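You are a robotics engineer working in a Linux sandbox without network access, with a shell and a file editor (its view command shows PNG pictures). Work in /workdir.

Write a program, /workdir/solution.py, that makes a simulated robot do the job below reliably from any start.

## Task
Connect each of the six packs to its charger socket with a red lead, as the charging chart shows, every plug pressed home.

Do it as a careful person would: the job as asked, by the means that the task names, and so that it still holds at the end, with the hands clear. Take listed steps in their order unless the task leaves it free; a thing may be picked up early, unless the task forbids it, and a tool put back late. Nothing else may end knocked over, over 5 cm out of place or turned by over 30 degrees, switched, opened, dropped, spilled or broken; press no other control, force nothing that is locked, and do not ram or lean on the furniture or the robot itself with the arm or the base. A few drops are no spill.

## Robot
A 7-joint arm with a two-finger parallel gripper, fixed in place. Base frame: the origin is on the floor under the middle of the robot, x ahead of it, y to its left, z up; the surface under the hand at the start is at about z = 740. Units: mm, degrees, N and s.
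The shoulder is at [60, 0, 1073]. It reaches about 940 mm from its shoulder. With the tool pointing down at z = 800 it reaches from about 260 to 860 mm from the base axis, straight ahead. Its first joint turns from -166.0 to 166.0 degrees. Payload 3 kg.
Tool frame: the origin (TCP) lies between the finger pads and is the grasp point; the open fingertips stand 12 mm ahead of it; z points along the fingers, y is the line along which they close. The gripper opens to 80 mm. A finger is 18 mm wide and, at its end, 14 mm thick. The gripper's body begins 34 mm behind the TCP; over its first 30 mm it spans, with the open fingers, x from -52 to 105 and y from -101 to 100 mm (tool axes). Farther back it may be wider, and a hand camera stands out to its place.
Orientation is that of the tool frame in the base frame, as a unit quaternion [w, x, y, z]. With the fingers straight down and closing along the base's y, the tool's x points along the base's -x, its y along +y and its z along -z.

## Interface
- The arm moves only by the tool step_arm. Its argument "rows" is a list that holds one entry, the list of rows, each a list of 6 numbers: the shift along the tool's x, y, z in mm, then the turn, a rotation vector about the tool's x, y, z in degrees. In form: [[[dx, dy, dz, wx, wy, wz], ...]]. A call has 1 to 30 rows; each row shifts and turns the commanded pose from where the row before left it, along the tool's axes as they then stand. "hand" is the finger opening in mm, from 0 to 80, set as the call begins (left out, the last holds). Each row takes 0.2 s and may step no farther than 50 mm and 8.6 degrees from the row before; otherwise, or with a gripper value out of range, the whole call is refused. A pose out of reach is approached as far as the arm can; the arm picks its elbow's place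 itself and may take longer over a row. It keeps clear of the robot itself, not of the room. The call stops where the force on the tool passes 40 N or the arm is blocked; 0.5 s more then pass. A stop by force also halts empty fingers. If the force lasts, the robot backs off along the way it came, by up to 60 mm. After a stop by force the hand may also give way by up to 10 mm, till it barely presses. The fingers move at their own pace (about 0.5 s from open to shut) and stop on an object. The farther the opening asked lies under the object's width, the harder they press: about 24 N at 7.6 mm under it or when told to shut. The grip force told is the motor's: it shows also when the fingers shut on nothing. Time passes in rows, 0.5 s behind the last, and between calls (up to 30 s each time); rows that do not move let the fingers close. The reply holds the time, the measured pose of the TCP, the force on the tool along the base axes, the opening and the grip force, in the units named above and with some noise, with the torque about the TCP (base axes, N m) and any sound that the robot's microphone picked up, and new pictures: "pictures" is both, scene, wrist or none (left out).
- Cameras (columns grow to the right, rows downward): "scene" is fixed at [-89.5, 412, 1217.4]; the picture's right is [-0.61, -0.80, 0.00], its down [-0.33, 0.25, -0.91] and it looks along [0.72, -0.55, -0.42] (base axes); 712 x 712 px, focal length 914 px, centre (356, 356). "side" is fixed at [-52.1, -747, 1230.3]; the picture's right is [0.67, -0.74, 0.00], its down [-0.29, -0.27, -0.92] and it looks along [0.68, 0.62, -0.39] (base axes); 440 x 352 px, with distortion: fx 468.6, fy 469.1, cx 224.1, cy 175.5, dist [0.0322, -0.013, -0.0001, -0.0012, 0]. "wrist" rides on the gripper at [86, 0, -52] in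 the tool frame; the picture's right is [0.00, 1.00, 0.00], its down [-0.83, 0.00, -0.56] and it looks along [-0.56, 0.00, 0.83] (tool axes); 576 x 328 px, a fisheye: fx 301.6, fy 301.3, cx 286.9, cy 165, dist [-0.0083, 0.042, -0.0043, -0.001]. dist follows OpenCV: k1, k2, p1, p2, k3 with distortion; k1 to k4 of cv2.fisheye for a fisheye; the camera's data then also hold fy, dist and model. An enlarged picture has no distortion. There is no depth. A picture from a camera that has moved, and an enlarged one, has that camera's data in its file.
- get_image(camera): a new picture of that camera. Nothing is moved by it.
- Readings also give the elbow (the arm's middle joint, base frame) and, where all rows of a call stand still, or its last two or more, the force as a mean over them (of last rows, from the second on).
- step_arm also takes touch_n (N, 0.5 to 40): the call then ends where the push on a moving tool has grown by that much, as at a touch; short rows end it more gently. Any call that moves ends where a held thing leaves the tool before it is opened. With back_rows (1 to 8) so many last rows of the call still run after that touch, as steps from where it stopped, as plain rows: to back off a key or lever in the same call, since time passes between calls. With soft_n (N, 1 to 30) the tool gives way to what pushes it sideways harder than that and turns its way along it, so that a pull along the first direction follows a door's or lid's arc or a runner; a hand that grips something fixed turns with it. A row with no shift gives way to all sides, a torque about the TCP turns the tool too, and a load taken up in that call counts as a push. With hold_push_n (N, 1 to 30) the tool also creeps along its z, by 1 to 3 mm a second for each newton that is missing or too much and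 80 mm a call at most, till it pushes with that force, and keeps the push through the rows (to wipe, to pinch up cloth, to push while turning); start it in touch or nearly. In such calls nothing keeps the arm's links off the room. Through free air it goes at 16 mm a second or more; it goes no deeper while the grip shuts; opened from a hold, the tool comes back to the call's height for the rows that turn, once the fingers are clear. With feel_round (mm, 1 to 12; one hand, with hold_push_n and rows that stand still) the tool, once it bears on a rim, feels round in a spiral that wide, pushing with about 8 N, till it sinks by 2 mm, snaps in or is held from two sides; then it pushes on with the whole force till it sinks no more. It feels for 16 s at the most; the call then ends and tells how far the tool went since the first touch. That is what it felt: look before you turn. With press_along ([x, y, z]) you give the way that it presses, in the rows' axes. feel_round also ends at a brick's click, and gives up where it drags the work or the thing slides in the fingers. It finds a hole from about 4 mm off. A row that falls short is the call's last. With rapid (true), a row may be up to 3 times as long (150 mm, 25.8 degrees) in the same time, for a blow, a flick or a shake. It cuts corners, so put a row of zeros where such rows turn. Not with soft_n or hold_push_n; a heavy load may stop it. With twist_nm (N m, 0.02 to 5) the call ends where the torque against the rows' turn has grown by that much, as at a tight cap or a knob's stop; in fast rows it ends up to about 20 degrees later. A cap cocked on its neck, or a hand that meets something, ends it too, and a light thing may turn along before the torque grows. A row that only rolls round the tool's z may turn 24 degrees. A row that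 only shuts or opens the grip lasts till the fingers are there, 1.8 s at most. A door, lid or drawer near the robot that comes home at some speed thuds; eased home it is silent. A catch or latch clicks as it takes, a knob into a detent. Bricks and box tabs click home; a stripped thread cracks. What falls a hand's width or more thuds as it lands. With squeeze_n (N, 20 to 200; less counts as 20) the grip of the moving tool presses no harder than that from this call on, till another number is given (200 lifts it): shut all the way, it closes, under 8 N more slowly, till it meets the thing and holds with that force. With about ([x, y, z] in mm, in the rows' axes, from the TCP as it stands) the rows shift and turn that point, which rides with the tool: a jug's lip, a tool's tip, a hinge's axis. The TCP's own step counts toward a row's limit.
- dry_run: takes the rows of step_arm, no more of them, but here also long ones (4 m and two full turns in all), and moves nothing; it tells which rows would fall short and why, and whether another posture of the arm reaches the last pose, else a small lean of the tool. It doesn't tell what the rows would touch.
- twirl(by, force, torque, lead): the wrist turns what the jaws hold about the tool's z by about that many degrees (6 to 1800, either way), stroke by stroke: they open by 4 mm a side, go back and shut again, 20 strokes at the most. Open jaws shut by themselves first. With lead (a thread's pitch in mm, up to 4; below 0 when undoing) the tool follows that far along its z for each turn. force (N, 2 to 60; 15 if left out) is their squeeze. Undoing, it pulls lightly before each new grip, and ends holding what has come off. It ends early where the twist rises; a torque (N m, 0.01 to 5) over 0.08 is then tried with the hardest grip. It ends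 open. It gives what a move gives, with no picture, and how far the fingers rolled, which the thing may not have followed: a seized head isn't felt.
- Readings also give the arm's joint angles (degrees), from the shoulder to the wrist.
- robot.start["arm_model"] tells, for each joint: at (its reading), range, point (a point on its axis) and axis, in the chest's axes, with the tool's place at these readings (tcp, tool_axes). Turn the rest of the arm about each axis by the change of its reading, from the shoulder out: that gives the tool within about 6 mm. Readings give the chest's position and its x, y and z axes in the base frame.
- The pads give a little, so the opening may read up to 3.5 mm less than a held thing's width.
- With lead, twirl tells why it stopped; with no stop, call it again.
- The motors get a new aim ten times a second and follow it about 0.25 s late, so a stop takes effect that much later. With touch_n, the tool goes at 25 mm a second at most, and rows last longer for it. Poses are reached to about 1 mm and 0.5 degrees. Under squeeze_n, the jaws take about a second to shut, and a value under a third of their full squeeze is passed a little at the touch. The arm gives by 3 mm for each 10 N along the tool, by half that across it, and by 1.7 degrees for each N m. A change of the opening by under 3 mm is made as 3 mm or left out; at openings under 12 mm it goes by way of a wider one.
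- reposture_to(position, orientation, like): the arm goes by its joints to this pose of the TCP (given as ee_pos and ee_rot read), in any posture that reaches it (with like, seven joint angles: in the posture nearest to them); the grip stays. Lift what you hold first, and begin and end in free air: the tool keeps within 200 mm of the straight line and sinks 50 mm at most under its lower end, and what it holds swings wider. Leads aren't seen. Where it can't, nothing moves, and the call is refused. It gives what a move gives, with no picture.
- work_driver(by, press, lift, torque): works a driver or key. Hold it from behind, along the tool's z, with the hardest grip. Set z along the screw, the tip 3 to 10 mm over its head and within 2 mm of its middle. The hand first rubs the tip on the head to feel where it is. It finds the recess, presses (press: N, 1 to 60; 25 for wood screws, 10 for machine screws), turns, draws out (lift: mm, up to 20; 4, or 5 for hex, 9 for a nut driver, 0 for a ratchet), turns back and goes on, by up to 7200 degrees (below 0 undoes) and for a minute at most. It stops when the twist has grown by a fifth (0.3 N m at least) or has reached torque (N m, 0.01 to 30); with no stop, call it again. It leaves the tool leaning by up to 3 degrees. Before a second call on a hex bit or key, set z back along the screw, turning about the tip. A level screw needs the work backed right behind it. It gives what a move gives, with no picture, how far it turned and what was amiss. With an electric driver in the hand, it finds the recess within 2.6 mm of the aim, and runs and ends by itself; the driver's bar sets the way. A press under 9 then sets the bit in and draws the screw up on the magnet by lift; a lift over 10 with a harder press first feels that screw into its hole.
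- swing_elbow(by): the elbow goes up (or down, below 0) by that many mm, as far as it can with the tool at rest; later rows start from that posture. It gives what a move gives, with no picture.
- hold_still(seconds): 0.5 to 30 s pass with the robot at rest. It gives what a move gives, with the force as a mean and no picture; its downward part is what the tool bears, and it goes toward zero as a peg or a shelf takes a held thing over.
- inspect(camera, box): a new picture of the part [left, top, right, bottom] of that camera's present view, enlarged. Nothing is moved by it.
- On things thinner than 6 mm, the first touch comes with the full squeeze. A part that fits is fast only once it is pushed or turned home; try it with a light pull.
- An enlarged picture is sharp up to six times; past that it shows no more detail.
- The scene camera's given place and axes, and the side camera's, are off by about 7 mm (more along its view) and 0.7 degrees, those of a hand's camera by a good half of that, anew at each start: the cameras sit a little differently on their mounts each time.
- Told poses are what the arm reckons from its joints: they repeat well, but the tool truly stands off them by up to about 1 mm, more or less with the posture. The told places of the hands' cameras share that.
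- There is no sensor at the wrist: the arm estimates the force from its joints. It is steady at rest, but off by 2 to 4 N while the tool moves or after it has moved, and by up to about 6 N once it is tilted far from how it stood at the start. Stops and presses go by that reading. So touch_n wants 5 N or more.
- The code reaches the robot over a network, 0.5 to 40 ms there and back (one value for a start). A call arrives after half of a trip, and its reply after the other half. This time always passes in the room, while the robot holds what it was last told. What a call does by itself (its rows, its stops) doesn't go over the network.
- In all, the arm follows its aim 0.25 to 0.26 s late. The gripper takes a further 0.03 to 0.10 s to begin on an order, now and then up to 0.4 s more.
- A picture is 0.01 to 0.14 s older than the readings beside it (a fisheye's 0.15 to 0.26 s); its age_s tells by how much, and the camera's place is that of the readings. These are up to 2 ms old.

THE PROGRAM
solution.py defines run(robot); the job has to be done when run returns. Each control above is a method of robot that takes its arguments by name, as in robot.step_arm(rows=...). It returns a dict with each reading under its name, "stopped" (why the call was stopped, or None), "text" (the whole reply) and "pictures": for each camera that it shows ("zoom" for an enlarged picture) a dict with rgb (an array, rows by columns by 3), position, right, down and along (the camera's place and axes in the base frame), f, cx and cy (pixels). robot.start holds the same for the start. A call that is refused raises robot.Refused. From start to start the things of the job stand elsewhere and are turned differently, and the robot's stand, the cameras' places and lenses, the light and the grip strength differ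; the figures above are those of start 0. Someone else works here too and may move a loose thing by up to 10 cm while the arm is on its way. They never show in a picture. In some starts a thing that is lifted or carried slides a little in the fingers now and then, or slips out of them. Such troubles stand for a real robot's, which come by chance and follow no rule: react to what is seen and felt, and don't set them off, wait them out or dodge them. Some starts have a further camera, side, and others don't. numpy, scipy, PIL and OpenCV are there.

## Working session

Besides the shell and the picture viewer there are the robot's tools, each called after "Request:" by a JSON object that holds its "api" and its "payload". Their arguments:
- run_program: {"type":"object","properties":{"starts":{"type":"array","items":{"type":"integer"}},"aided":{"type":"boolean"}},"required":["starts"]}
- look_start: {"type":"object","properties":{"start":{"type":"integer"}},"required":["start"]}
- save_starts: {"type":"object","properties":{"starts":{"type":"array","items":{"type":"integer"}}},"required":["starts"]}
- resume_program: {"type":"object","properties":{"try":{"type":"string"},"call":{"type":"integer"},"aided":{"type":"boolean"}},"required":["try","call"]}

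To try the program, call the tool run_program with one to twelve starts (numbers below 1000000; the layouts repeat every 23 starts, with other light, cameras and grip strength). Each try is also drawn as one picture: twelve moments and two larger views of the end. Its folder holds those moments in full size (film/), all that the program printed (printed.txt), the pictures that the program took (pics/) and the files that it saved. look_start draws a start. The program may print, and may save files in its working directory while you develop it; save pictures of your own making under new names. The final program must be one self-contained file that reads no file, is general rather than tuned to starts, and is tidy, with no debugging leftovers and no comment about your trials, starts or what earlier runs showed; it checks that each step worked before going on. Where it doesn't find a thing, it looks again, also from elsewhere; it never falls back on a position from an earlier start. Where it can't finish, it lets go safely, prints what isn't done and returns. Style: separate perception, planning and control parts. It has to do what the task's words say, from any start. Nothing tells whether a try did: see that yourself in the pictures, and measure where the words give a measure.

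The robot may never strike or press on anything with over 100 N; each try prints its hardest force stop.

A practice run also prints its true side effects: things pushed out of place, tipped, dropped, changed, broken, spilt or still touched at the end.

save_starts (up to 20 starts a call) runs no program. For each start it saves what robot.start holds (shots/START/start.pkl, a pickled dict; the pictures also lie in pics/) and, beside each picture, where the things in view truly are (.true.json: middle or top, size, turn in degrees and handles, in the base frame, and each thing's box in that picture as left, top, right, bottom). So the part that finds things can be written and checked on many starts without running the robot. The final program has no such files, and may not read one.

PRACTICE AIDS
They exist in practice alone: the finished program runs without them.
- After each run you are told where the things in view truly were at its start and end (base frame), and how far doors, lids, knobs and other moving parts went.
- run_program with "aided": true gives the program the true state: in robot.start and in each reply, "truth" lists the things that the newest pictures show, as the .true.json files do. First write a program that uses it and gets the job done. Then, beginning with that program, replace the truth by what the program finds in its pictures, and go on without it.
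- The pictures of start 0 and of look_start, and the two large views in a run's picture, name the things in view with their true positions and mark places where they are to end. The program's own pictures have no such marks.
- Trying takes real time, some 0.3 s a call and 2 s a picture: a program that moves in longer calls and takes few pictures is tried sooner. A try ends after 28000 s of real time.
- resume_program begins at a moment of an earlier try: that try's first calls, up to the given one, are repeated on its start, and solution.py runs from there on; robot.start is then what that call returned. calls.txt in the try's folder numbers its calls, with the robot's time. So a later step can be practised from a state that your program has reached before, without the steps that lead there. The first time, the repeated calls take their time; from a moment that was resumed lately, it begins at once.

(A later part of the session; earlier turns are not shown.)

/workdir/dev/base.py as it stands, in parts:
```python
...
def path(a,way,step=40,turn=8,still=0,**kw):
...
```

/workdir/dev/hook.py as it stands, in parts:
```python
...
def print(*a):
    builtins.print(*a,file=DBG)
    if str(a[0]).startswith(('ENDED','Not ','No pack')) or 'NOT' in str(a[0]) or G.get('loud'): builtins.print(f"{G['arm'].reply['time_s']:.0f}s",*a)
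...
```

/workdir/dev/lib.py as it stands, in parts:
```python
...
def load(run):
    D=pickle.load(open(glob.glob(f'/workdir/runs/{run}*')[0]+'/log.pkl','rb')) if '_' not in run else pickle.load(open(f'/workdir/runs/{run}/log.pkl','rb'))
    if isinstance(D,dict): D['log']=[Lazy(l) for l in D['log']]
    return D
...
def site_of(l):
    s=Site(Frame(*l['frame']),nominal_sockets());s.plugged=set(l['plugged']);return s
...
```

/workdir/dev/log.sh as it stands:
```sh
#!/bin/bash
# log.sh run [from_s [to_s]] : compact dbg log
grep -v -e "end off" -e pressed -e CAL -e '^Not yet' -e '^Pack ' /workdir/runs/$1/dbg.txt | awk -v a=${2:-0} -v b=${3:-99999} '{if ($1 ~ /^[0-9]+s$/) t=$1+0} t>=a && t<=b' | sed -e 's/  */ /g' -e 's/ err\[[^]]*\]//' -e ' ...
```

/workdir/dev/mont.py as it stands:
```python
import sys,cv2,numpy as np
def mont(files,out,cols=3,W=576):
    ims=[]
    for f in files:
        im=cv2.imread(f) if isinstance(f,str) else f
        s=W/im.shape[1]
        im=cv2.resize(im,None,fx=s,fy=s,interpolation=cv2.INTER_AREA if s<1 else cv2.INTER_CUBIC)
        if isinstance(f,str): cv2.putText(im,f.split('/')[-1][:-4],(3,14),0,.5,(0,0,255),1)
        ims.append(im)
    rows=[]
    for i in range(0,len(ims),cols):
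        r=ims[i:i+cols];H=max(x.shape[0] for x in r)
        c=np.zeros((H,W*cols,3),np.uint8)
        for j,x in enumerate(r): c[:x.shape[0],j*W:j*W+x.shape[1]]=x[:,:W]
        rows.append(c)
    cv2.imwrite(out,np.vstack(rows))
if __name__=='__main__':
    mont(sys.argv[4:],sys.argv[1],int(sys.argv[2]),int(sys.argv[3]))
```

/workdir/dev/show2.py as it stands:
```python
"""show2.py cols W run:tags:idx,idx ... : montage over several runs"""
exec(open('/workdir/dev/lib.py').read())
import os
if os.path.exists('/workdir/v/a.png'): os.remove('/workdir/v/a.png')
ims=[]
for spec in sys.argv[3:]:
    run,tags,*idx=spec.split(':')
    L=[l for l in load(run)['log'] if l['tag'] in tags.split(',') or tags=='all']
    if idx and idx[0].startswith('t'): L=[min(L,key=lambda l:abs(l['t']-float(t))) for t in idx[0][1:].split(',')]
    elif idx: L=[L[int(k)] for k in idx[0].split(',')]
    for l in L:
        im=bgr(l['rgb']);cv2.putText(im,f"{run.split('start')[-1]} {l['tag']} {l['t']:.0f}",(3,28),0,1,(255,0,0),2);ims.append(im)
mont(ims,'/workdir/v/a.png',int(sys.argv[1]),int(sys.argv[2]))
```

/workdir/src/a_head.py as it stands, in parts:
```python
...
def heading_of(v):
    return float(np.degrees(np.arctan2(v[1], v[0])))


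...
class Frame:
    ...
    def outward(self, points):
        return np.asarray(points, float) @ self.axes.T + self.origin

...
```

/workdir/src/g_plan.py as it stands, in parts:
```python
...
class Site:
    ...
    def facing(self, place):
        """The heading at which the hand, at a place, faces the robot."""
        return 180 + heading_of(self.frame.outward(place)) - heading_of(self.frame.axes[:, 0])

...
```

View /workdir/v/a.png

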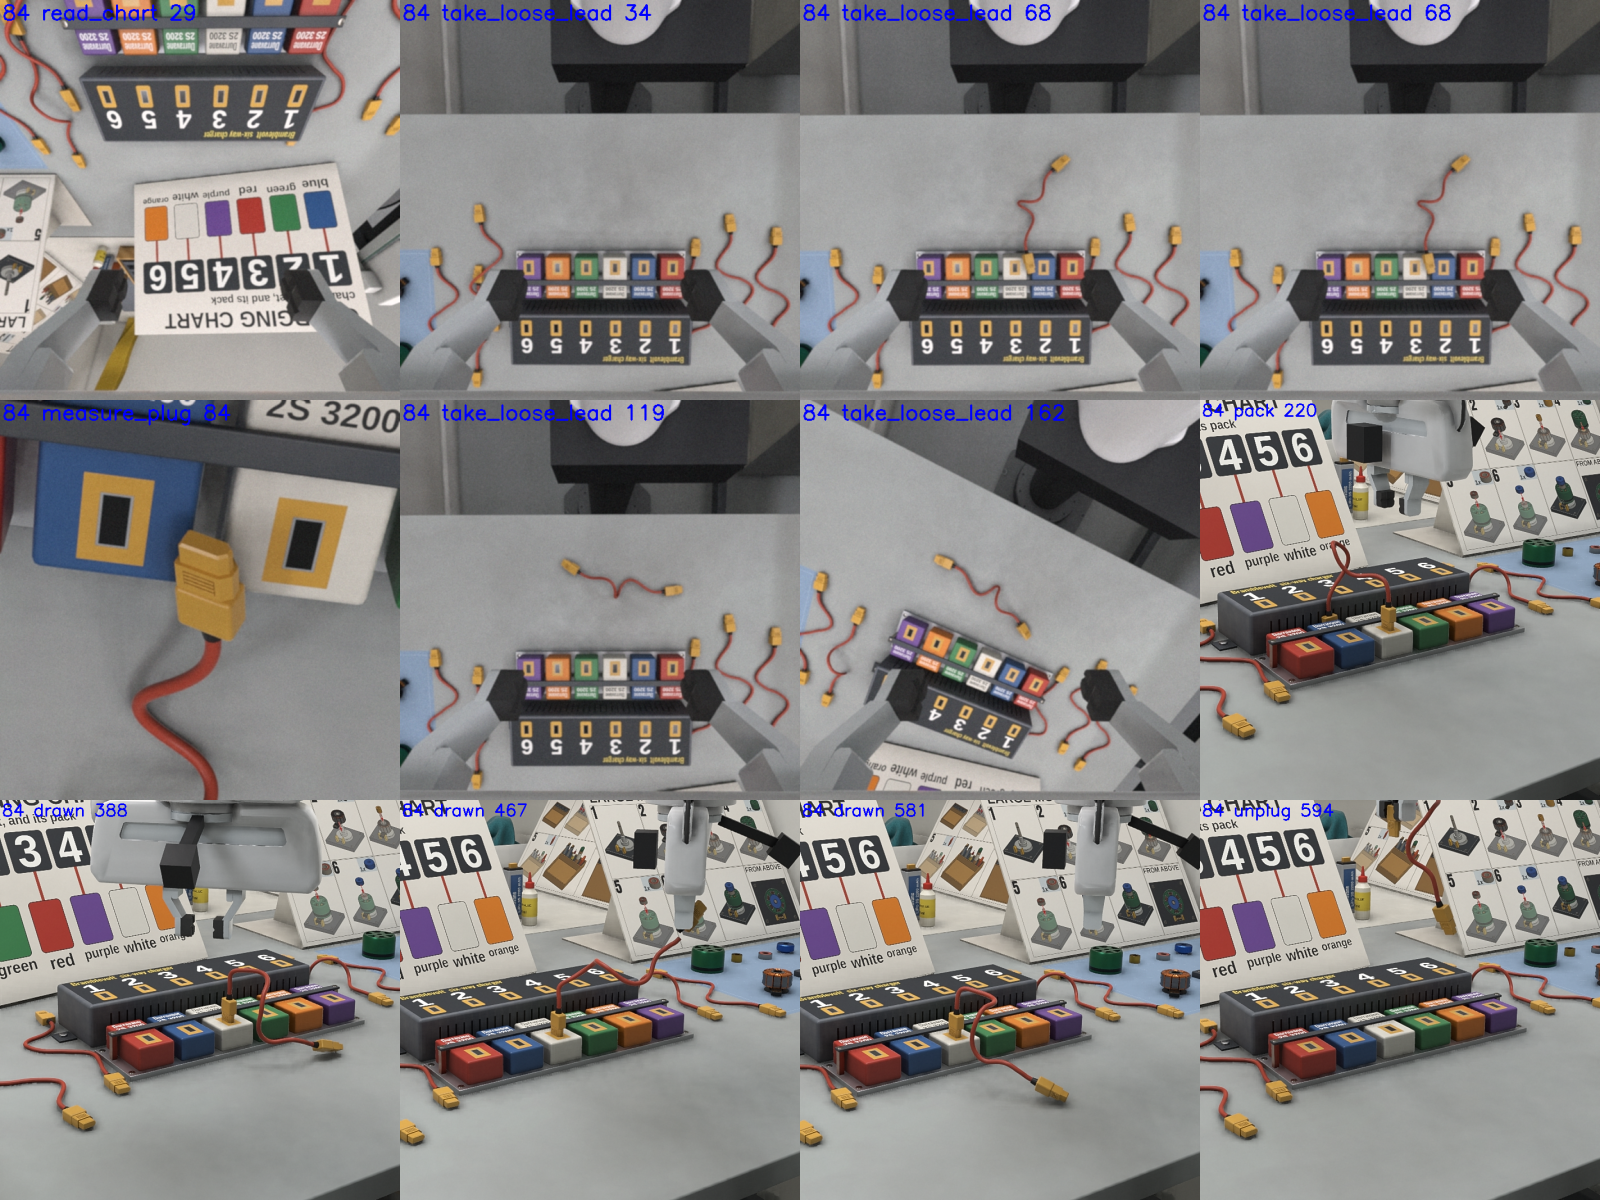

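```bash
cd /workdir && dev/log.sh 056_start95 | cut -c1-200 | grep -v trace | head -24; echo; dev/log.sh 056_start106 | cut -c1-200 | grep -v trace| head -24;  python3 - <<'E'
exec(open('/workdir/dev/lib.py').read())
ims=[]
for run in ('056_start95','056_start106'):
    D=load(run)
    print([(l['tag'][:6],round(l['t'])) for l in D['log'] if l['tag'] in('fetch_lead',)][:14])
E
```

```text
39s plug [-72 -157 5] h165 p-1 r-0 | 47s pick [-64 -159 14 165 13 0] w 16
75s plug [-134 118 5] h90 p-0 r1 | 83s pick [-134 109 15 89 46 0] w 16 d45 d83 d89 d83 d83 pk | 132s PACK 4
156s plug [-72 -139 16] h-139 p49 r-177 | 164s pick [-71 -139 30 221 7 0] w 16 d53
174s STOP go stand_up it fell short [-117 -129 38 206 2 0][0 -1 -2] 16.1 | 174s !stand_up the arm was stopped on
180s STOP free_the_hand connect_all it fell short [-118 -1[-0 -1 -1] 32.1
181s STOP rest finish_lead it fell short [-119 -118 77 206[-0 -0 -2] 32.1
181s STOP rest finish_lead it fell short [-119 -116 80 206[0 -0 -2] 32.1
208s plug [-101 -119 16] h-157 p50 r-176 | 216s pick [-100 -119 30 199 6 0] w 16 d45 d72 d79 d84 d80 d79 pk | 274s CHARGER 2
293s plug [-13 -204 5] h174 p-1 r-2 | 300s pick [-5 -205 14 174 13 0] w 16
333s plug [-143 88 4] h92 p-1 r-177 | 340s pick [-143 78 15 92 46 0] w 16 d43 d87 d87 pk | 383s PACK 6
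407s plug [-71 -237 17] h-132 p50 r19 | 415s pick [-72 -235 31 213 4 12] w 16 d55 d86 d82 d82 pk | 461s CHARGER 4
479s plug [16 -275 5] h180 p-1 r0  | 487s pick [24 -275 14 179 13 0] w 16
519s plug [-144 86 5] h93 p-1 r-179  | 527s pick [-143 77 15 93 46 0] w 16 d45 d83 d90 d90 pk | 574s PACK 5
597s plug [-67 -193 17] h-129 p50 r17  | 605s pick [-68 -190 31 216 4 12] w 16 d52 d88 d88 pk | 648s CHARGER 6
665s plug [-2 244 5] h180 p-1 r-0 | 672s pick [5 244 14 179 13 0] w 16
702s plug [-134 -119 5] h-90 p-1 r0 | 710s pick [-134 -109 15 269 46 0] w 16 d44 d83 d90 d89 pk | 757s PACK 3
782s plug [-54 145 17] h121 p51 r157 | 790s pick [-56 143 31 136 4 -12] w 16 d53 d84 d86 d86 pk | 839s CHARGER 5
858s plug [41 320 5] h-174 p-2 r-1 | 866s pick [50 321 14 186 13 0] w 16
897s plug [-135 -120 5] h-90 p-1 r-0 | 906s pick [-135 -110 15 270 46 0] w 16 d43 d90 d90 pk | 947s PACK 1
971s plug [-56 246 17] h124 p50 r159 | 978s pick [-58 244 31 138 5 -12] w 16 d54 d82 d85 d86 pk | 1028s CHARGER 3 | 1078s !fetch_lead no loose lead is found | 1129s !fetch_lead no loose lead is found 
1813s CHECK {} 10
END 10 {}


42s plug [-33 183 6] h180 p-1 r1 | 50s pick [-26 186 17 173 0 12] w 15
83s plug [-132 -118 5] h-92 p-1 r-1 | 92s STOP pick g stopped in row 1: the force on the tool p[-131 -108 16 268 46 0] [-0 1 -1] 15.7 | 94s pick [-131 -108 15 268 46 0] w 15 d48 d81 d90 d90 pk | 140s 
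164s plug [-50 149 17] h121 p48 r163 | 172s pick [-51 146 31 135 7 -12] w 16 d52 d85 d84 pk | 216s CHARGER 5
233s plug [-60 230 6] h-172 p-1 r-1 | 241s pick [-52 231 14 188 13 0] w 16
272s plug [-136 -118 5] h-91 p-1 r1 | 282s STOP pick g stopped in row 1: the force on the tool p[-136 -107 16 269 46 0] [-0 2 -0] 16.0 | 284s pick [-136 -108 15 269 46 0] w 16 d42 d90 d90 pk | 326s PA
349s plug [-63 244 18] h128 p49 r162 | 358s pick [-64 241 31 142 6 -12] w 16 d42 d80 d85 d85 pk | 408s CHARGER 3
428s plug [-28 307 6] h-166 p-1 r-0 | 436s pick [-20 310 14 193 13 0] w 16
449s STOP let_go set_down stopped in row 1: the force on t[-134 -108 15 270 12 0] [0 1 0] 28.0
469s plug [-133 -118 6] h-91 p-1 r-0 | 479s pick [-133 -109 15 268 46 0] w 15 d42 d89 d89 pk | 520s PACK 2
544s plug [-52 196 18] h122 p51 r161 | 552s pick [-54 194 32 136 3 -12] w 16 d46 d70 d83 d85 d85 pk | 607s CHARGER 1
626s plug [22 -229 5] h-161 p0 r-2 | 634s pick [30 -227 14 199 11 0] w 16
649s STOP let_go set_down stopped in row 1: the force on t[-136 -109 15 270 11 -0] [-0 1 -1] 19.3
669s plug [-142 85 5] h92 p1 r169 | 677s pick [-142 76 15 91 46 0] w 15 d40 d89 d89 pk | 720s PACK 4
744s plug [-63 -143 18] h-127 p51 r19 | 752s pick [-65 -140 32 218 4 12] w 15 d51 d85 d85 px d86 px d85 px d86 px d77 d86 px d86 pk | 891s CHARGER 2
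908s plug [42 -324 5] h-160 p-0 r9  | 915s pick [50 -321 12 200 0 0] w 16
948s plug [-139 86 6] h91 p-0 r-175  | 958s pick [-139 76 15 91 46 0] w 15 d40 d92 d92 pk | 999s PACK 6
1025s plug [-62 -246 17] h-127 p49 r16  | 1033s pick [-63 -243 31 218 6 12] w 16 d56 d61 d70 d77 d81 d81 pk | 1100s CHARGER 4 | 1148s !fetch_lead no loose lead is found | 1195s !fetch_lead no loose le
1874s CHECK {} 10
END 10 {}
[('fetch_', 287), ('fetch_', 473), ('fetch_', 657), ('fetch_', 850), ('fetch_', 1038), ('fetch_', 1044), ('fetch_', 1049), ('fetch_', 1055), ('fetch_', 1059), ('fetch_', 1066), ('fetch_', 1070), ('fetch_', 1078), ('fetch_', 1089), ('fetch_', 1096)]
[('fetch_', 226), ('fetch_', 421), ('fetch_', 619), ('fetch_', 901), ('fetch_', 1112), ('fetch_', 1117), ('fetch_', 1122), ('fetch_', 1127), ('fetch_', 1131), ('fetch_', 1136), ('fetch_', 1141), ('fetch_', 1148), ('fetch_', 1159), ('fetch_', 1164)]
```

```bash
cd /workdir && python3 - <<'E'
exec(open('/workdir/dev/lib.py').read())
for run,a,b in (('056_start95',160,186),('056_start111',666,702)):
    D=load(run);s=site_of(D['log'][-1] if 'frame' in D['log'][-1] else [l for l in D['log'] if 'frame' in l][-1])
    print(run,s.frame.origin,heading_of(s.frame.axes[:,0]))
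    for j in D['joints']:
        if a<j[0]<b: print(f"{j[0]:.1f}",j[1],j[2].round(0),j[3],round(s.facing(j[2][:3])),round(np.hypot(*s.frame.outward(j[2][:3])[:2])))
E
python3 dev/show2.py 4 400 056_start95:fetch_lead:t657,850,1038,1059 056_start106:fetch_lead:t619,901,1112,1131
```

```text
056_start95 [568.55 -42.14 740.47] 0.12056322779905404
161.1 pick [ -71. -139.   45.  222.    7.    0.] [-6.8, 23.1, -13.5, 139.1, -2.3, 21.8, -59.1] 160 530
162.4 g [ -71. -139.   31.  222.    7.    0.] [-7.3, 25.3, -12.9, 138.5, -1.7, 20.1, -59.3] 160 530
164.1 g [ -71. -139.   31.  222.    7.    0.] [-7.3, 25.3, -12.9, 138.5, -1.7, 20.1, -59.3] 160 530
165.1 stand_up [ -71. -139.   50.  222.    7.    0.] [-6.7, 22.1, -13.7, 139.3, -2.6, 22.5, -58.9] 160 530
166.6 stand_up [-110. -128.   60.  207.   15.    0.] [2.4, 18.6, -21.7, 142.4, -8.1, 30.9, -38.4] 160 489
167.5 g [-110. -128.   60.  207.   15.    0.] [2.4, 18.7, -21.6, 142.4, -8.1, 30.9, -38.4] 160 489
169.6 stand_up [-115. -130.   41.  207.  -30.    0.] [-80.4, 35.2, 56.2, 142.3, 95.8, -3.0, -156.8] 159 485
173.7 g [-116. -130.   30.  207.    3.    0.] [-33.0, 39.1, 15.4, 112.9, 157.8, -33.1, -208.3] 159 484
174.4 stand_up [-117. -129.   38.  206.    3.    0.] [-33.2, 38.1, 15.8, 113.8, 157.6, -32.7, -207.9] 159 483
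175.4 connect_all [-117. -120.   55.  206.   -0.   -0.] [-36.1, 35.0, 18.8, 116.1, 159.3, -32.4, -209.4] 160 480
177.3 connect_all [-117. -120.   33.  206.    0.   -0.] [-41.0, 39.0, 25.9, 116.6, 147.9, -31.7, -198.9] 160 480
178.6 connect_all [-117. -120.   33.  206.    0.   -0.] [-41.0, 39.0, 25.9, 116.6, 148.0, -31.7, -198.9] 160 480
179.9 connect_all [-118. -119.   68.  207.   -0.    0.] [-38.2, 33.2, 21.2, 117.4, 158.5, -32.9, -208.7] 160 478
180.6 finish_lead [-119. -118.   78.  207.   -1.    1.] [-39.1, 31.4, 22.1, 118.5, 158.8, -32.8, -208.8] 160 477
181.3 finish_lead [-120. -117.   80.  206.   -1.    1.] [-38.6, 30.6, 21.8, 119.1, 158.8, -32.5, -207.8] 160 476
056_start111 [ 518.57 -143.15  740.11] 0.20248280425693155
666.1 pick [-103.   44.   39.  206.   18.  -22.] [-23.0, 20.6, 5.2, 140.9, 3.3, 46.8, -42.3] 166 427
667.4 g [-103.   44.   25.  206.   18.  -22.] [-22.8, 22.9, 5.1, 140.4, 3.2, 44.9, -42.3] 166 427
668.9 g [-103.   44.   25.  206.   18.  -22.] [-22.8, 22.9, 5.1, 140.4, 3.1, 45.0, -42.3] 166 427
669.8 stand_up [-103.   44.   50.  206.   18.  -22.] [-22.9, 18.7, 5.3, 141.4, 3.4, 48.1, -42.3] 166 427
671.6 stand_up [-110.   44.   60.  204.   15.   -0.] [-13.9, 10.6, -0.7, 153.6, -18.8, 29.2, -21.3] 166 420
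672.5 g [-110.   44.   60.  204.   15.   -0.] [-13.9, 10.6, -0.8, 153.6, -18.9, 29.2, -21.2] 166 420
674.9 stand_up [-112.   41.   41.  204.  -30.   -0.] [-80.9, 34.6, 44.1, 168.0, -10.1, -26.2, -59.2] 166 419
679.1 g [-114.   41.   30.  204.    3.   -0.] [0.9, 15.9, -13.0, 159.4, 13.6, 7.5, -49.4] 166 417
680.2 stand_up [-110.   44.   60.  204.   15.   -0.] [17.8, 12.0, -29.5, 154.3, -6.3, 27.7, -29.9] 166 420
681.1 g [-110.   44.   60.  204.   15.   -0.] [17.7, 12.1, -29.4, 154.3, -6.2, 27.6, -30.0] 166 420
683.6 stand_up [-115.   41.   40.  204.  -30.   -0.] [-42.0, 15.7, 24.1, 153.0, 124.5, 16.9, -166.6] 166 416
687.7 g [-117.   40.   30.  204.    3.   -0.] [-49.2, 37.8, 44.1, 133.7, 123.7, -32.7, -163.3] 165 415
689.1 stand_up [-114.   42.   52.  204.    9.   -0.] [-16.3, 31.7, 6.3, 124.2, 164.2, -32.9, -201.0] 166 416
690.0 connect_all [-114.   42.   55.  204.    0.   -0.] [-28.9, 26.9, 16.9, 130.4, 161.3, -24.6, -200.8] 166 416
691.9 connect_all [-114.   42.   33.  204.   -0.    0.] [-31.5, 30.6, 21.3, 130.7, 151.4, -22.9, -190.4] 166 417
693.2 connect_all [-114.   42.   33.  204.   -0.    0.] [-31.5, 30.6, 21.3, 130.7, 151.4, -22.9, -190.4] 166 417
695.5 connect_all [-115.   42.  126.  204.   -0.    1.] [-40.7, 18.0, 29.3, 131.9, 162.8, -32.9, -202.2] 166 416
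696.2 finish_lead [-116.   43.  130.  204.   -1.    1.] [-41.8, 17.3, 30.1, 132.2, 163.7, -32.9, -203.4] 166 415
696.9 finish_lead [-117.   42.  131.  203.   -1.    1.] [-41.5, 16.7, 29.9, 132.7, 163.6, -32.5, -202.6] 166 414
```

View /workdir/v/a.png

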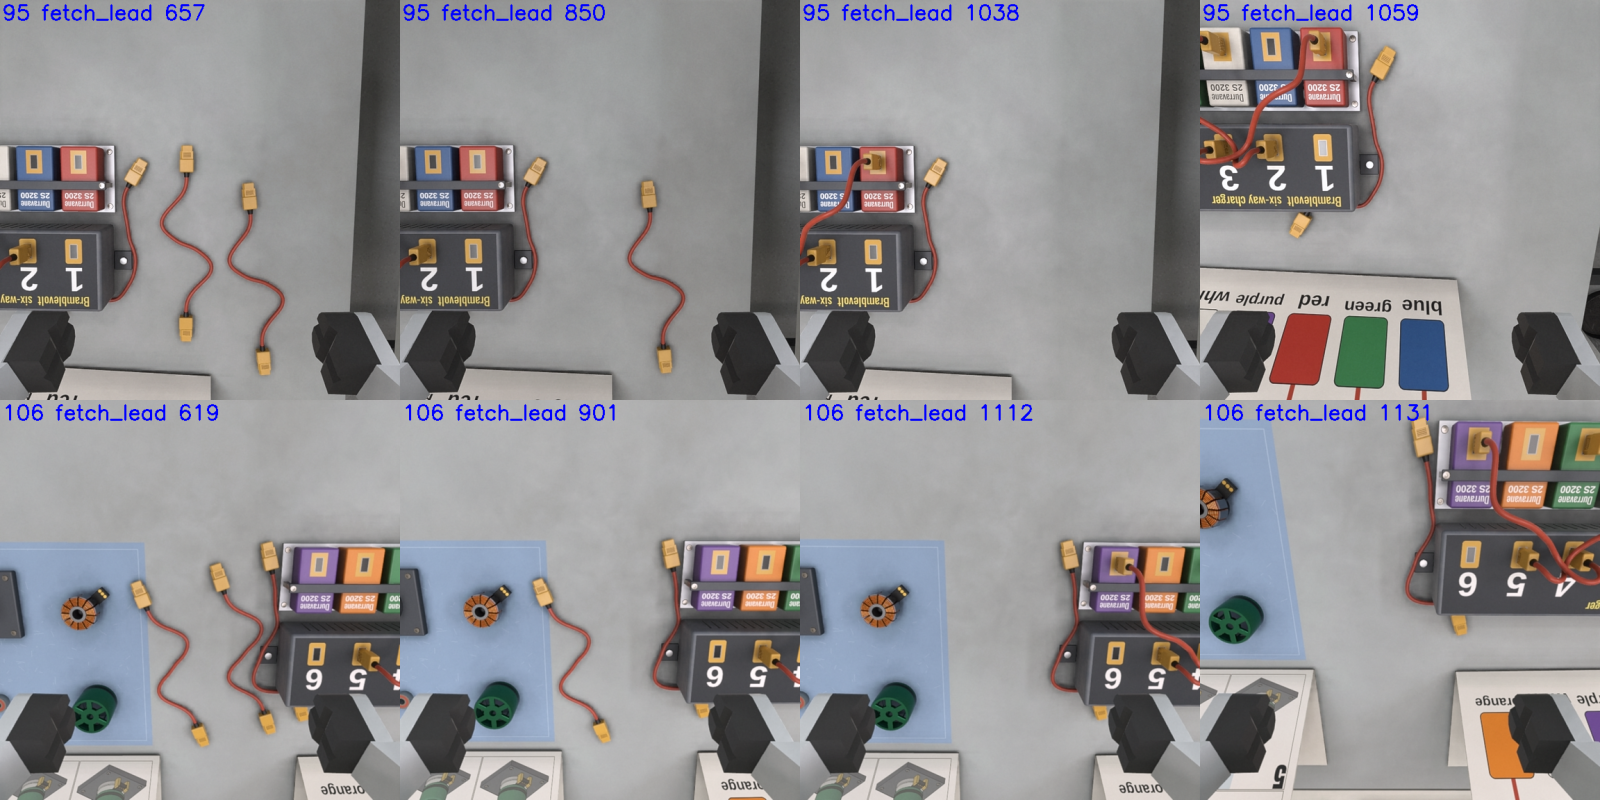

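```bash
cd /workdir && python3 - <<'E'
exec(open('/workdir/dev/lib.py').read())
import os
rows=[]
for run in sorted(glob.glob('runs/056_*')):
    run=os.path.basename(run)
    D=load(run)
    L=[l for l in D['log'] if 'frame' in l]
    s=site_of(L[-1]);J=D['joints']
    for a,j,b in zip(J,J[1:],J[2:]):
        if j[1]=='stand_up' and j[2][4]<-15:
            rows.append((j[2][3]-s.facing(j[2][:3]),np.hypot(*s.frame.outward(j[2][:3])[:2]),j[2][4],j[3][5],j[3][4],j[3][2]-a[3][2],b[3][5],b[3][4]))
R=np.array(rows)
for lo,hi in ((-140,-90),(-90,-70),(-70,-55),(-55,-48),(-48,-40),(-40,0),(0,40),(40,48),(48,55),(55,70),(70,90),(90,220)):
    r=R[(R[:,0]>=lo)&(R[:,0]<hi)]
    if len(r): print(lo,hi,len(r),'j6',np.percentile(r[:,3],[0,25,50,100]).round(0),'|j5|',np.percentile(abs(r[:,4]),[0,50,100]).round(0),'dj3',np.percentile(abs(r[:,5]),[50,100]).round(0),'after j6',np.percentile(r[:,6],[0,10,50]).round(0),'|j5|',np.percentile(abs(r[:,7]),[50,90,100]).round(0))
E
```

```text
-140 -90 10 j6 [16. 19. 21. 23.] |j5| [ 0.  9. 19.] dj3 [70. 80.] after j6 [4. 4. 8.] |j5| [48. 70. 75.]
-90 -70 18 j6 [ 3.  5.  8. 19.] |j5| [ 4. 17. 29.] dj3 [74. 88.] after j6 [-0.  0.  7.] |j5| [17. 40. 47.]
-70 -55 5 j6 [1. 3. 3. 5.] |j5| [20. 26. 42.] dj3 [58. 70.] after j6 [14. 14. 15.] |j5| [1. 2. 2.]
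-55 -48 1 j6 [-20. -20. -20. -20.] |j5| [40. 40. 40.] dj3 [89. 89.] after j6 [7. 7. 7.] |j5| [22. 22. 22.]
-48 -40 21 j6 [-32. -21. -17.  87.] |j5| [  1.  19. 135.] dj3 [ 57. 100.] after j6 [ 6.  7. 11.] |j5| [18. 92. 93.]
-40 0 12 j6 [-31. -26. -18.  80.] |j5| [  2.  20. 139.] dj3 [46. 96.] after j6 [ 6.  8. 12.] |j5| [17. 88. 92.]
0 40 9 j6 [-31. -19. -14.  17.] |j5| [  2.  33. 124.] dj3 [45. 72.] after j6 [-33.  -1.  16.] |j5| [ 20.  46. 124.]
40 48 32 j6 [-28. -17. -13.  11.] |j5| [  1.  21. 111.] dj3 [52. 90.] after j6 [-33.   7.  15.] |j5| [ 13.  26. 158.]
48 55 12 j6 [-21. -10.  -7.  25.] |j5| [ 1. 33. 98.] dj3 [60. 82.] after j6 [ 6.  8. 13.] |j5| [15. 30. 48.]
55 70 13 j6 [-8. -2.  3. 31.] |j5| [ 2. 39. 94.] dj3 [58. 85.] after j6 [ 6.  8. 14.] |j5| [11. 32. 37.]
70 90 3 j6 [21. 22. 22. 28.] |j5| [40. 48. 56.] dj3 [57. 58.] after j6 [11. 11. 12.] |j5| [14. 19. 20.]
90 220 38 j6 [21. 34. 42. 50.] |j5| [ 2. 10. 48.] dj3 [39. 64.] after j6 [-1.  4. 14.] |j5| [26. 67. 81.]
```

```bash
cd /workdir && dev/log.sh 056_start102 370 720 | cut -c1-220; dev/log.sh 056_start102 980 1040 | cut -c1-220; for r in 93 101 108 112 113 114; do echo == $r; dev/log.sh 056_start$r | grep -o -e '[0-9]*s ![^|]*' -e '[0-9]*s HEARD[^|]*' -e '[0-9]*s DRAWN' -e '[0-9]*s CHECK.*' -e '[0-9]*s RESEAT.*' -e '[0-9]*s UNW' -e '[0-9]*s RAKED' -e '[0-9]*s STOP.\{40\}' | cut -c1-100| tr '\n' ';'; echo; done
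```

```text
375s plug [79 260 17] h69 p46 r58 | 382s !pick the fingers did not sh
412s trace 4 45 [-123 152 16] h164 p31 r0
419s plug [-122 150 14] h170 p35 r24 | 427s !pick the fingers did not sh
446s trace 4 45 [-124 171 15] h154 p30 r0
453s plug [-124 169 14] h160 p33 r22 | 461s !pick the fingers did not sh
480s trace 4 45 [-121 185 15] h147 p29 r0
487s plug [-122 186 14] h150 p33 r21 | 496s !pick the fingers did not sh
515s trace 4 44 [-113 204 17] h133 p26 r0
523s plug [-116 204 13] h140 p32 r19
 crowded 0.002380952380952381 | 531s !pick the fingers did not sh
550s trace 4 45 [-110 213 17] h134 p23 r0
558s plug [-110 214 13] h134 p32 r16 | 566s !pick the fingers did not sh
585s trace 4 45 [-99 219 14] h120 p31 r0
592s plug [-101 218 13] h127 p33 r12 | 600s pick [-84 193 34 126 0 0] w 4
617s DRAWN [-100 25 175 225 -0 0]
632s trace 4 45 [-104 60 10] h-163 p44 r0
638s plug [-105 60 13] h-162 p33 r-9 | 646s !pick the fingers did not sh | 662s pick [-0 125 53 270 0 0] w 16
664s HEARD ['pop'] go unplug [-0 125 73 270 0 0]
667s UNPLUGGED ['snap', 'snap', 'snap', 'pop']
703s CHECK {} 2 | 716s !pick the fingers came down 
 | 985s pick [-124 -73 22 188 34 0] w 15 d38 d55 d1] | 1007s !see_held the plug has slipped o
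1027s trace 4 45 [-105 -101 15] h-172 p44 r0
1033s plug [-105 -104 15] h-161 p43 r-12
== 93
512s STOP set_down lay_out stopped in row 7: the ;690s STOP pick g stopped in row 1: the force on t;870s !stand_up the plug would not sta;1214s STOP pick g stopped in row 1: the force on t;1359s CHECK {} 12 c1:0.6/6 c2:1.6/4 c3:0.6/4;
== 101
1274s CHECK {} 12;
== 108
153s UNW;500s !pick the fingers came down ;531s UNW;582s STOP pick g stopped in row 4: the force on t;689s UNW;866s UNW;968s !measure_plug a plug is not seen cle;997s DRAWN;1000s HEARD ['thud'] rest finish_lead [-85 -74 310 180 25 -0];1377s UNW;1544s CHECK {} 12 p6:-0.0/6 c2:-0.1/4;
== 112
933s !pick the fingers did not sh;1253s CHECK {} 12;
== 113
692s UNW;1068s !measure_held the plug in the hand i;1108s !pick the fingers did not sh;1431s STOP set_down lay_out stopped in row 7: the ;1431s STOP let_go set_down stopped in row 1: the f;1456s UNW;1602s CHECK {9: array([-2 , 4.5, 1])} 12 c4:1.4/10 c5:1.4/4 | 1614s pick [95 -20 72 90 0 0] w 16;1624s RESEAT 9 [-2 4 1] [] c5:1.4/4;1646s CHECK {} 12 c5:1.4/4;
== 114
784s !measure_plug a plug is not seen cle;809s DRAWN;951s UNW;1301s CHECK {} 12;
```

```bash
cd /workdir && grep -h "did not shut" runs/056_start*/dbg.txt runs/055_start*/dbg.txt | grep TROUBLE | sed -e 's/TROUBLE in pick the fingers did not shut on what they were meant to//' -e 's/  */ /g'; grep -c "" runs/056_start102/dbg.txt; grep -A1 -E "^(375|419|453|487|523|558)s plug" runs/056_start102/dbg.txt | grep plug | cut -c1-120; python3 dev/show2.py 4 400 056_start102:trouble:t382,427,461,496 056_start102:measure_plug:t375,419,453,487
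```

```text
382s [ 75.8 259.2 31.5 89.6 8. -12. ] 3.5 
427s [-117.6 151.3 28.2 151.6 19.2 12. ] 0.0 
461s [-118.5 169.3 27.1 141.8 21.3 12. ] 0.0 
496s [-116.8 185.2 27.4 133.4 22.1 12. ] 0.0 
531s [-110.6 202.3 26.4 123.8 23.3 12. ] 0.0 
566s [-106.6 210.6 26.7 136.4 24.3 -0. ] 0.0 
646s [-101.2 61.9 26.6 196.4 22.6 0. ] 3.5 
952s [-110.6 -87.9 23.3 202.1 32.2 -12. ] 0.0 
1882s [-148.8 -105.6 18.4 259.6 0.3 12. ] 9.6 
933s [ 81.7 -265. 31.7 271.7 6.7 12. ] 3.5 
1108s [-56.5 -33.7 30.6 112.2 20.4 -12. ] 0.0 
256s [71.7 50.7 68.2 76.3 0. 0. ] 4.6 
417s [-72.9 -22.2 25.1 260.7 0. -0. ] 0.0 
496s [-111.3 -5.2 25.7 216.4 33.3 12. ] 0.0 
532s [-95.7 -26.1 25.6 221.5 31.7 12. ] 0.0 
1116s [ 60. 177.4 20.9 344.5 0.1 -12. ] 0.0 
1410s [-137.3 -102.3 23.2 159.3 33.3 -12. ] 9.5 
683s [ 42.1 270.3 29.6 125.4 11.5 -12.1] 0.0 
208
375s plug [ 79.4 260.5  17.7] h69 p46 r58 err[ 0.2  0.1 -0.1] tilt44
419s plug [-122.7  150.    14.9] h170 p35 r24 err[-1.  -0.3  0. ] tilt55
453s plug [-124.1  169.1   14. ] h160 p33 r22 err[-0.3 -0.2  0.1] tilt57
487s plug [-122.5  186.1   14.4] h150 p33 r21 err[-0.8  0.5  0.5] tilt58
523s plug [-116.2  204.5   13.5] h140 p32 r19 err[-0.8 -0.2  0.6] tilt59
558s plug [-110.3  214.5   13.6] h134 p32 r16 err[-0.6 -0.1  0.7] tilt59
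```

View /workdir/v/a.png

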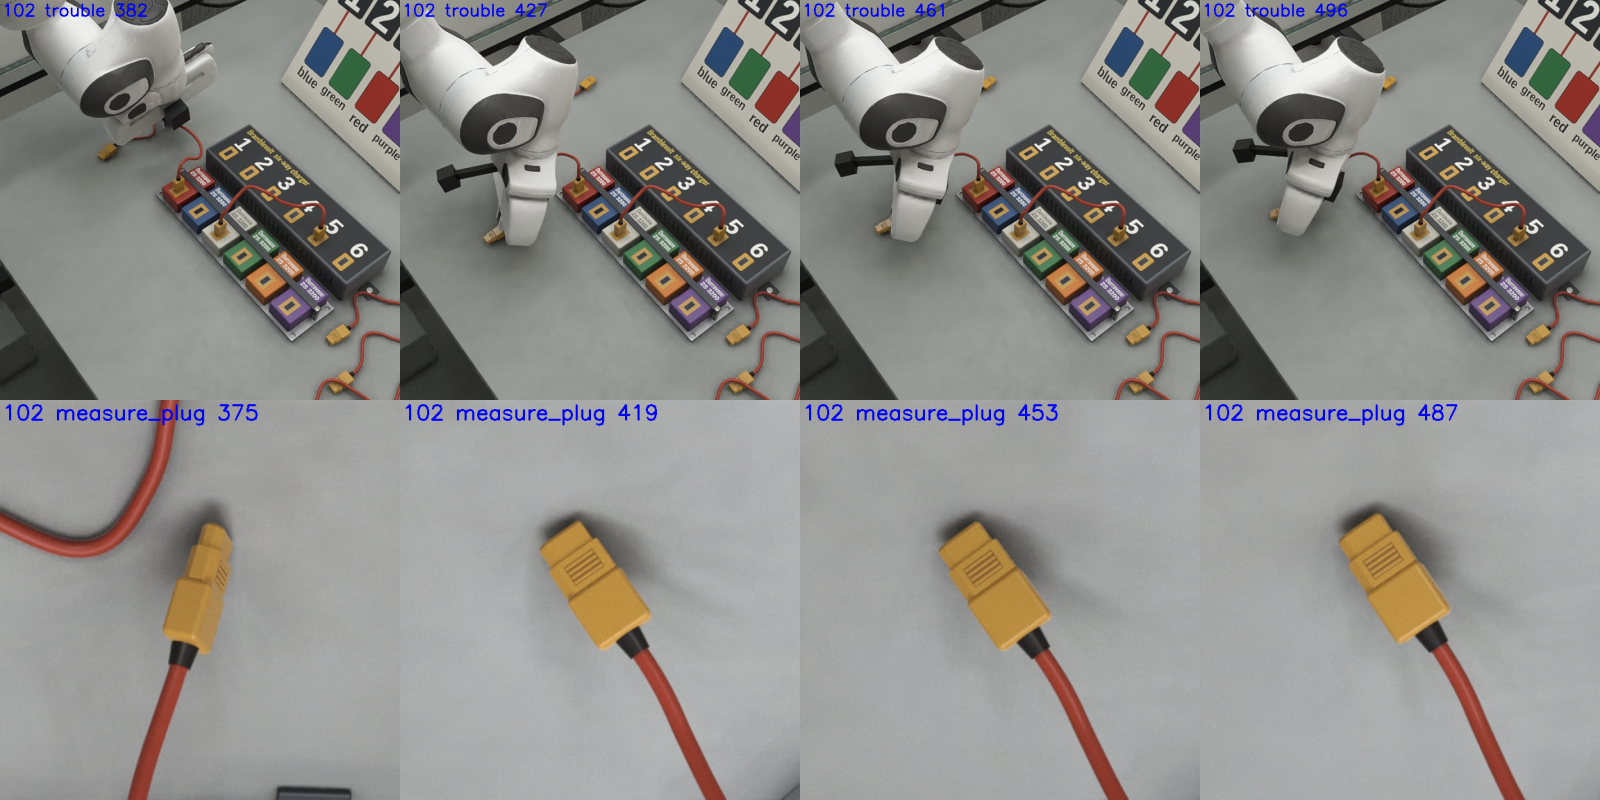

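```bash
cd /workdir && grep -h "peck False" runs/056_start*/dbg.txt | cut -c1-170; grep -c "peck True" runs/056_start*/dbg.txt | tr '\n' ' '; python3 dev/show2.py 4 400 056_start106:stuck:0,2 056_start106:trace_lead:t736 056_start106:charger:t891 056_start111:stuck:0 056_start111:trace_lead:t1122,1128 056_start111:check_plugs:t1668
```

```text
   peck False 17:-1.9 tool[ 0.3  0.1 -1.9] F[-7.1  3.1 17.6] M[-0.4  0.2  0. ] TRUE[ 1.3 -0.8 17.1]t1 21:-2.0 26:-2.1
   peck False 17:-0.4 tool[ 2.8 -0.7 -0.4] F[-1.6  0.2 17.7] M[-0.4  0.   0.1] TRUE[ 3.  -2.7 18.1]t0
   peck False 17:-1.7 tool[ 0.3  0.2 -1.7] F[-7.4  2.3 18.6] M[-0.3  0.4  0.1] TRUE[ 1.3  0.4 18. ]t0 21:-1.8 26:-1.9
   peck False 17:-0.9 tool[ 0.4  0.4 -0.9] F[-8.9  3.5 17.6] M[0.1 0.3 0. ] TRUE[ 1.3  0.4 18. ]t1
   peck False 17:-1.6 tool[ 0.4 -1.1 -1.6] F[-6.7  0.1 17.4] M[-0.1  0.3  0.2] TRUE[ 1.3  0.4 18. ]t1 21:-1.7 26:-1.8
   peck False 17:-0.3 tool[ 2.7 -0.6 -0.3] F[-3.2 -0.2 16.8] M[-0.   0.   0.1] TRUE[ 3.3 -2.6 19. ]t0
   peck False 17:-0.8 tool[-0.7  0.6 -0.8] F[-8.4  2.9 18.6] M[-0.   0.6  0. ] TRUE[ 2.3  0.4 19. ]t1
   peck False 17:1.5 tool[2.4 0.3 1.5] F[ 3.4  1.  20.5] M[ 0.  -0.1  0.1] TRUE[ 2.3 -0.2 21. ]t1
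   peck False 17:-1.5 tool[-0.8  0.7 -1.5] F[-0.7  0.2 17.4] M[-0.1  0.3  0.1]  21:-1.5 26:-4.4
   peck False 17:-2.8 tool[ 2.2  2.  -2.8] F[ 1.3  0.9 16.9] M[-0.1  0.4  0. ] TRUE[ 2.5  2.3 19.1]t7 21:-2.9 26:-4.0
   peck False 17:-4.8 21:-4.8 26:-4.9
   peck False 17:-5.2 21:-5.4 26:-5.7
   peck False 17:-6.1 21:-6.2 26:-6.4
   peck False 17:-1.3 tool[ 2.3  1.9 -1.3] F[-0.7  0.8 19. ] M[-0.1  0.3 -0.1] TRUE[ 2.5  2.3 18.1]t4 21:-1.3 26:-1.8
   peck False 17:-2.7 tool[ 1.5  1.4 -2.7] F[-1.9  0.5 16.7] M[0.  0.2 0.1] TRUE[ 2.5  1.3 18.1]t4 21:-2.7 26:-2.7
   peck False 17:-3.7 21:-3.7 26:-3.7
   peck False 17:-5.6 21:-5.8 26:-10.9
   peck False 17:-2.3 tool[-0.  -0.6 -2.3] F[-3.   3.6 17.8] M[0.  0.2 0.1]  21:-2.3 26:-2.3
runs/056_start101/dbg.txt:12 runs/056_start102/dbg.txt:13 runs/056_start105/dbg.txt:0 runs/056_start106/dbg.txt:10 runs/056_start108/dbg.txt:12 runs/056_start111/dbg.txt:14 runs/056_start112/dbg.txt:12 runs/056_start113/dbg.txt:12 runs/056_start114/dbg.txt:12 runs/056_start84/dbg.txt:6 runs/056_start93/dbg.txt:12 runs/056_start95/dbg.txt:10 
```

View /workdir/v/a.png

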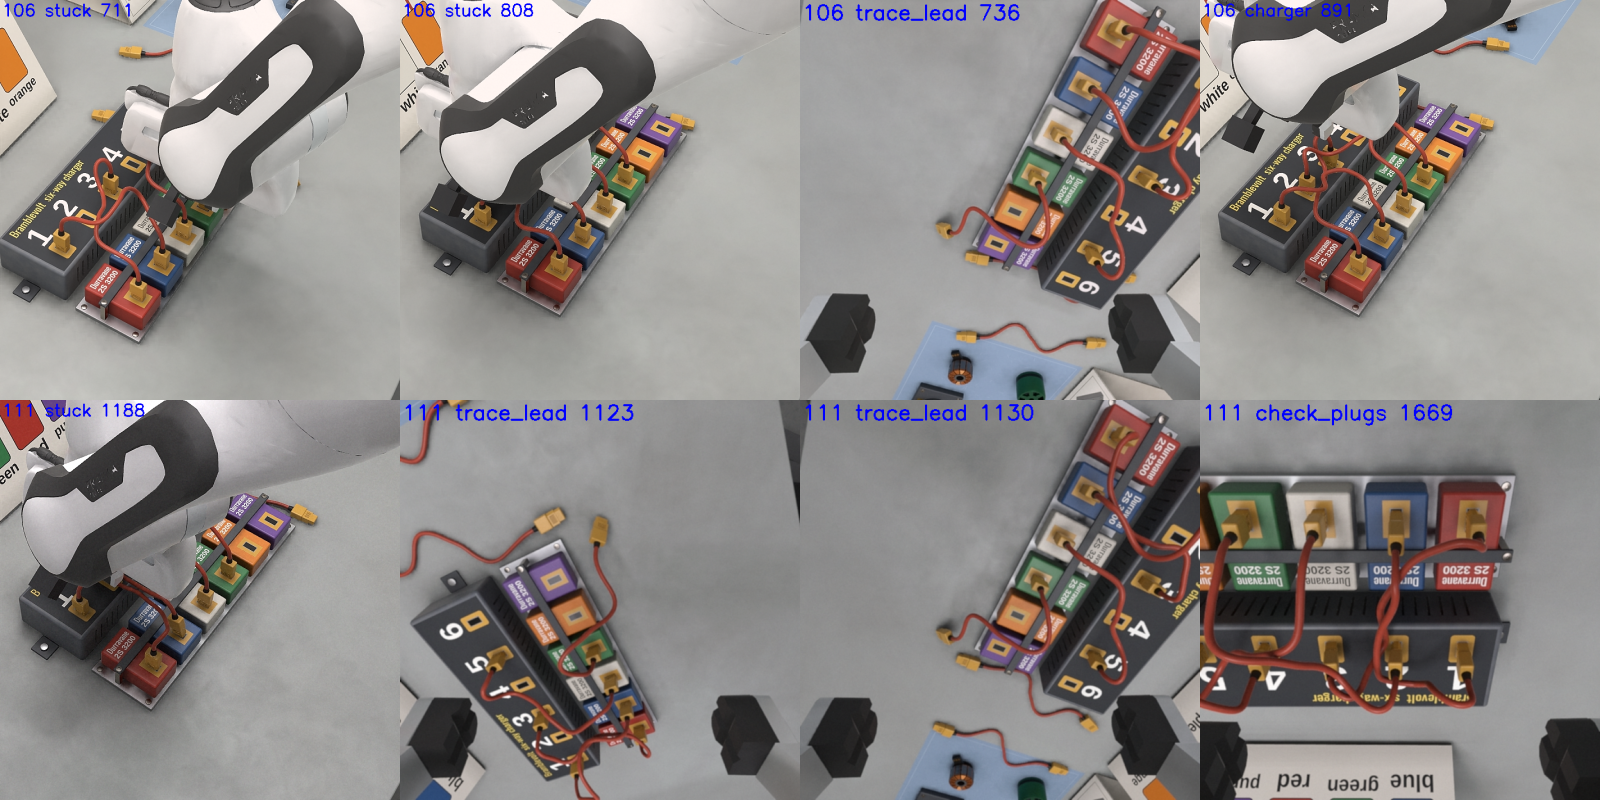

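```bash
cd /workdir && python3 - <<'E'
import glob,re,collections
px=collections.defaultdict(list)
for f in sorted(glob.glob('runs/05[1356]_start*/dbg.txt')):
    n=0;prev={}
    for line in open(f):
        if 'peck False' in line: n+=1
        m=re.match(r'(\d+)s (PACK|CHARGER) (\d)',line)
        if m:
            k=m[2][0].lower()+m[3];px[k].append(n);n=0
            now={a:(float(z),int(t)) for a,z,t in re.findall(r'([pc]\d):([-\d.]+)/(\d+)',line)}
            for a,(z,t) in now.items():
                z0,t0=prev.get(a,(0,0))
                if (t>=5 and t-t0>=3) or (z>=1.0 and z-z0>=0.8): print(f.split('/')[1],m[1],'at',k,':',a,(z0,t0),'->',(z,t))
            prev=now
for k in sorted(px): print(k,len(px[k]),[n for n in px[k] if n])
E
```

```text
051_start56 964 at c2 : c3 (0.7, 1) -> (0.7, 6)
051_start59 718 at c2 : c3 (0.6, 0) -> (0.6, 6)
053_start77 229 at c5 : c5 (0, 0) -> (1.6, 7)
053_start87 828 at c5 : c6 (0.3, 3) -> (1.3, 6)
056_start106 140 at p3 : p3 (0, 0) -> (1.4, 0)
056_start106 216 at c5 : c5 (0, 0) -> (1.3, 0)
056_start106 326 at p1 : p1 (0, 0) -> (1.4, 0)
056_start106 408 at c3 : c3 (0, 0) -> (1.3, 0)
056_start106 520 at p2 : p2 (0, 0) -> (1.4, 0)
056_start106 607 at c1 : c1 (0, 0) -> (1.3, 0)
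056_start106 720 at p4 : p4 (0, 0) -> (1.4, 0)
056_start106 891 at c2 : c2 (0, 0) -> (1.3, 1)
056_start108 1219 at p5 : p6 (-0.0, 1) -> (-0.0, 6)
056_start111 1212 at c2 : p2 (0.2, 1) -> (2.2, 14)
056_start111 1212 at c2 : c3 (0.3, 1) -> (0.3, 7)
056_start111 2042 at p2 : p1 (0.2, 2) -> (0.2, 7)
056_start111 2042 at p2 : c3 (0.3, 7) -> (1.3, 12)
056_start113 1194 at c5 : c4 (0.4, 0) -> (1.4, 10)
056_start113 1194 at c5 : c5 (0, 0) -> (1.4, 4)
056_start93 954 at c2 : c1 (0.6, 1) -> (0.6, 6)
056_start93 954 at c2 : c2 (0, 0) -> (1.6, 4)
c1 26 [1]
c2 27 [1, 1, 1, 5, 1]
c3 32 []
c4 24 []
c5 31 [1, 1, 8]
c6 23 [1, 1]
p1 33 [3]
p2 27 [1, 2]
p3 33 [1]
p4 29 [1]
p5 23 [1]
p6 26 []
```

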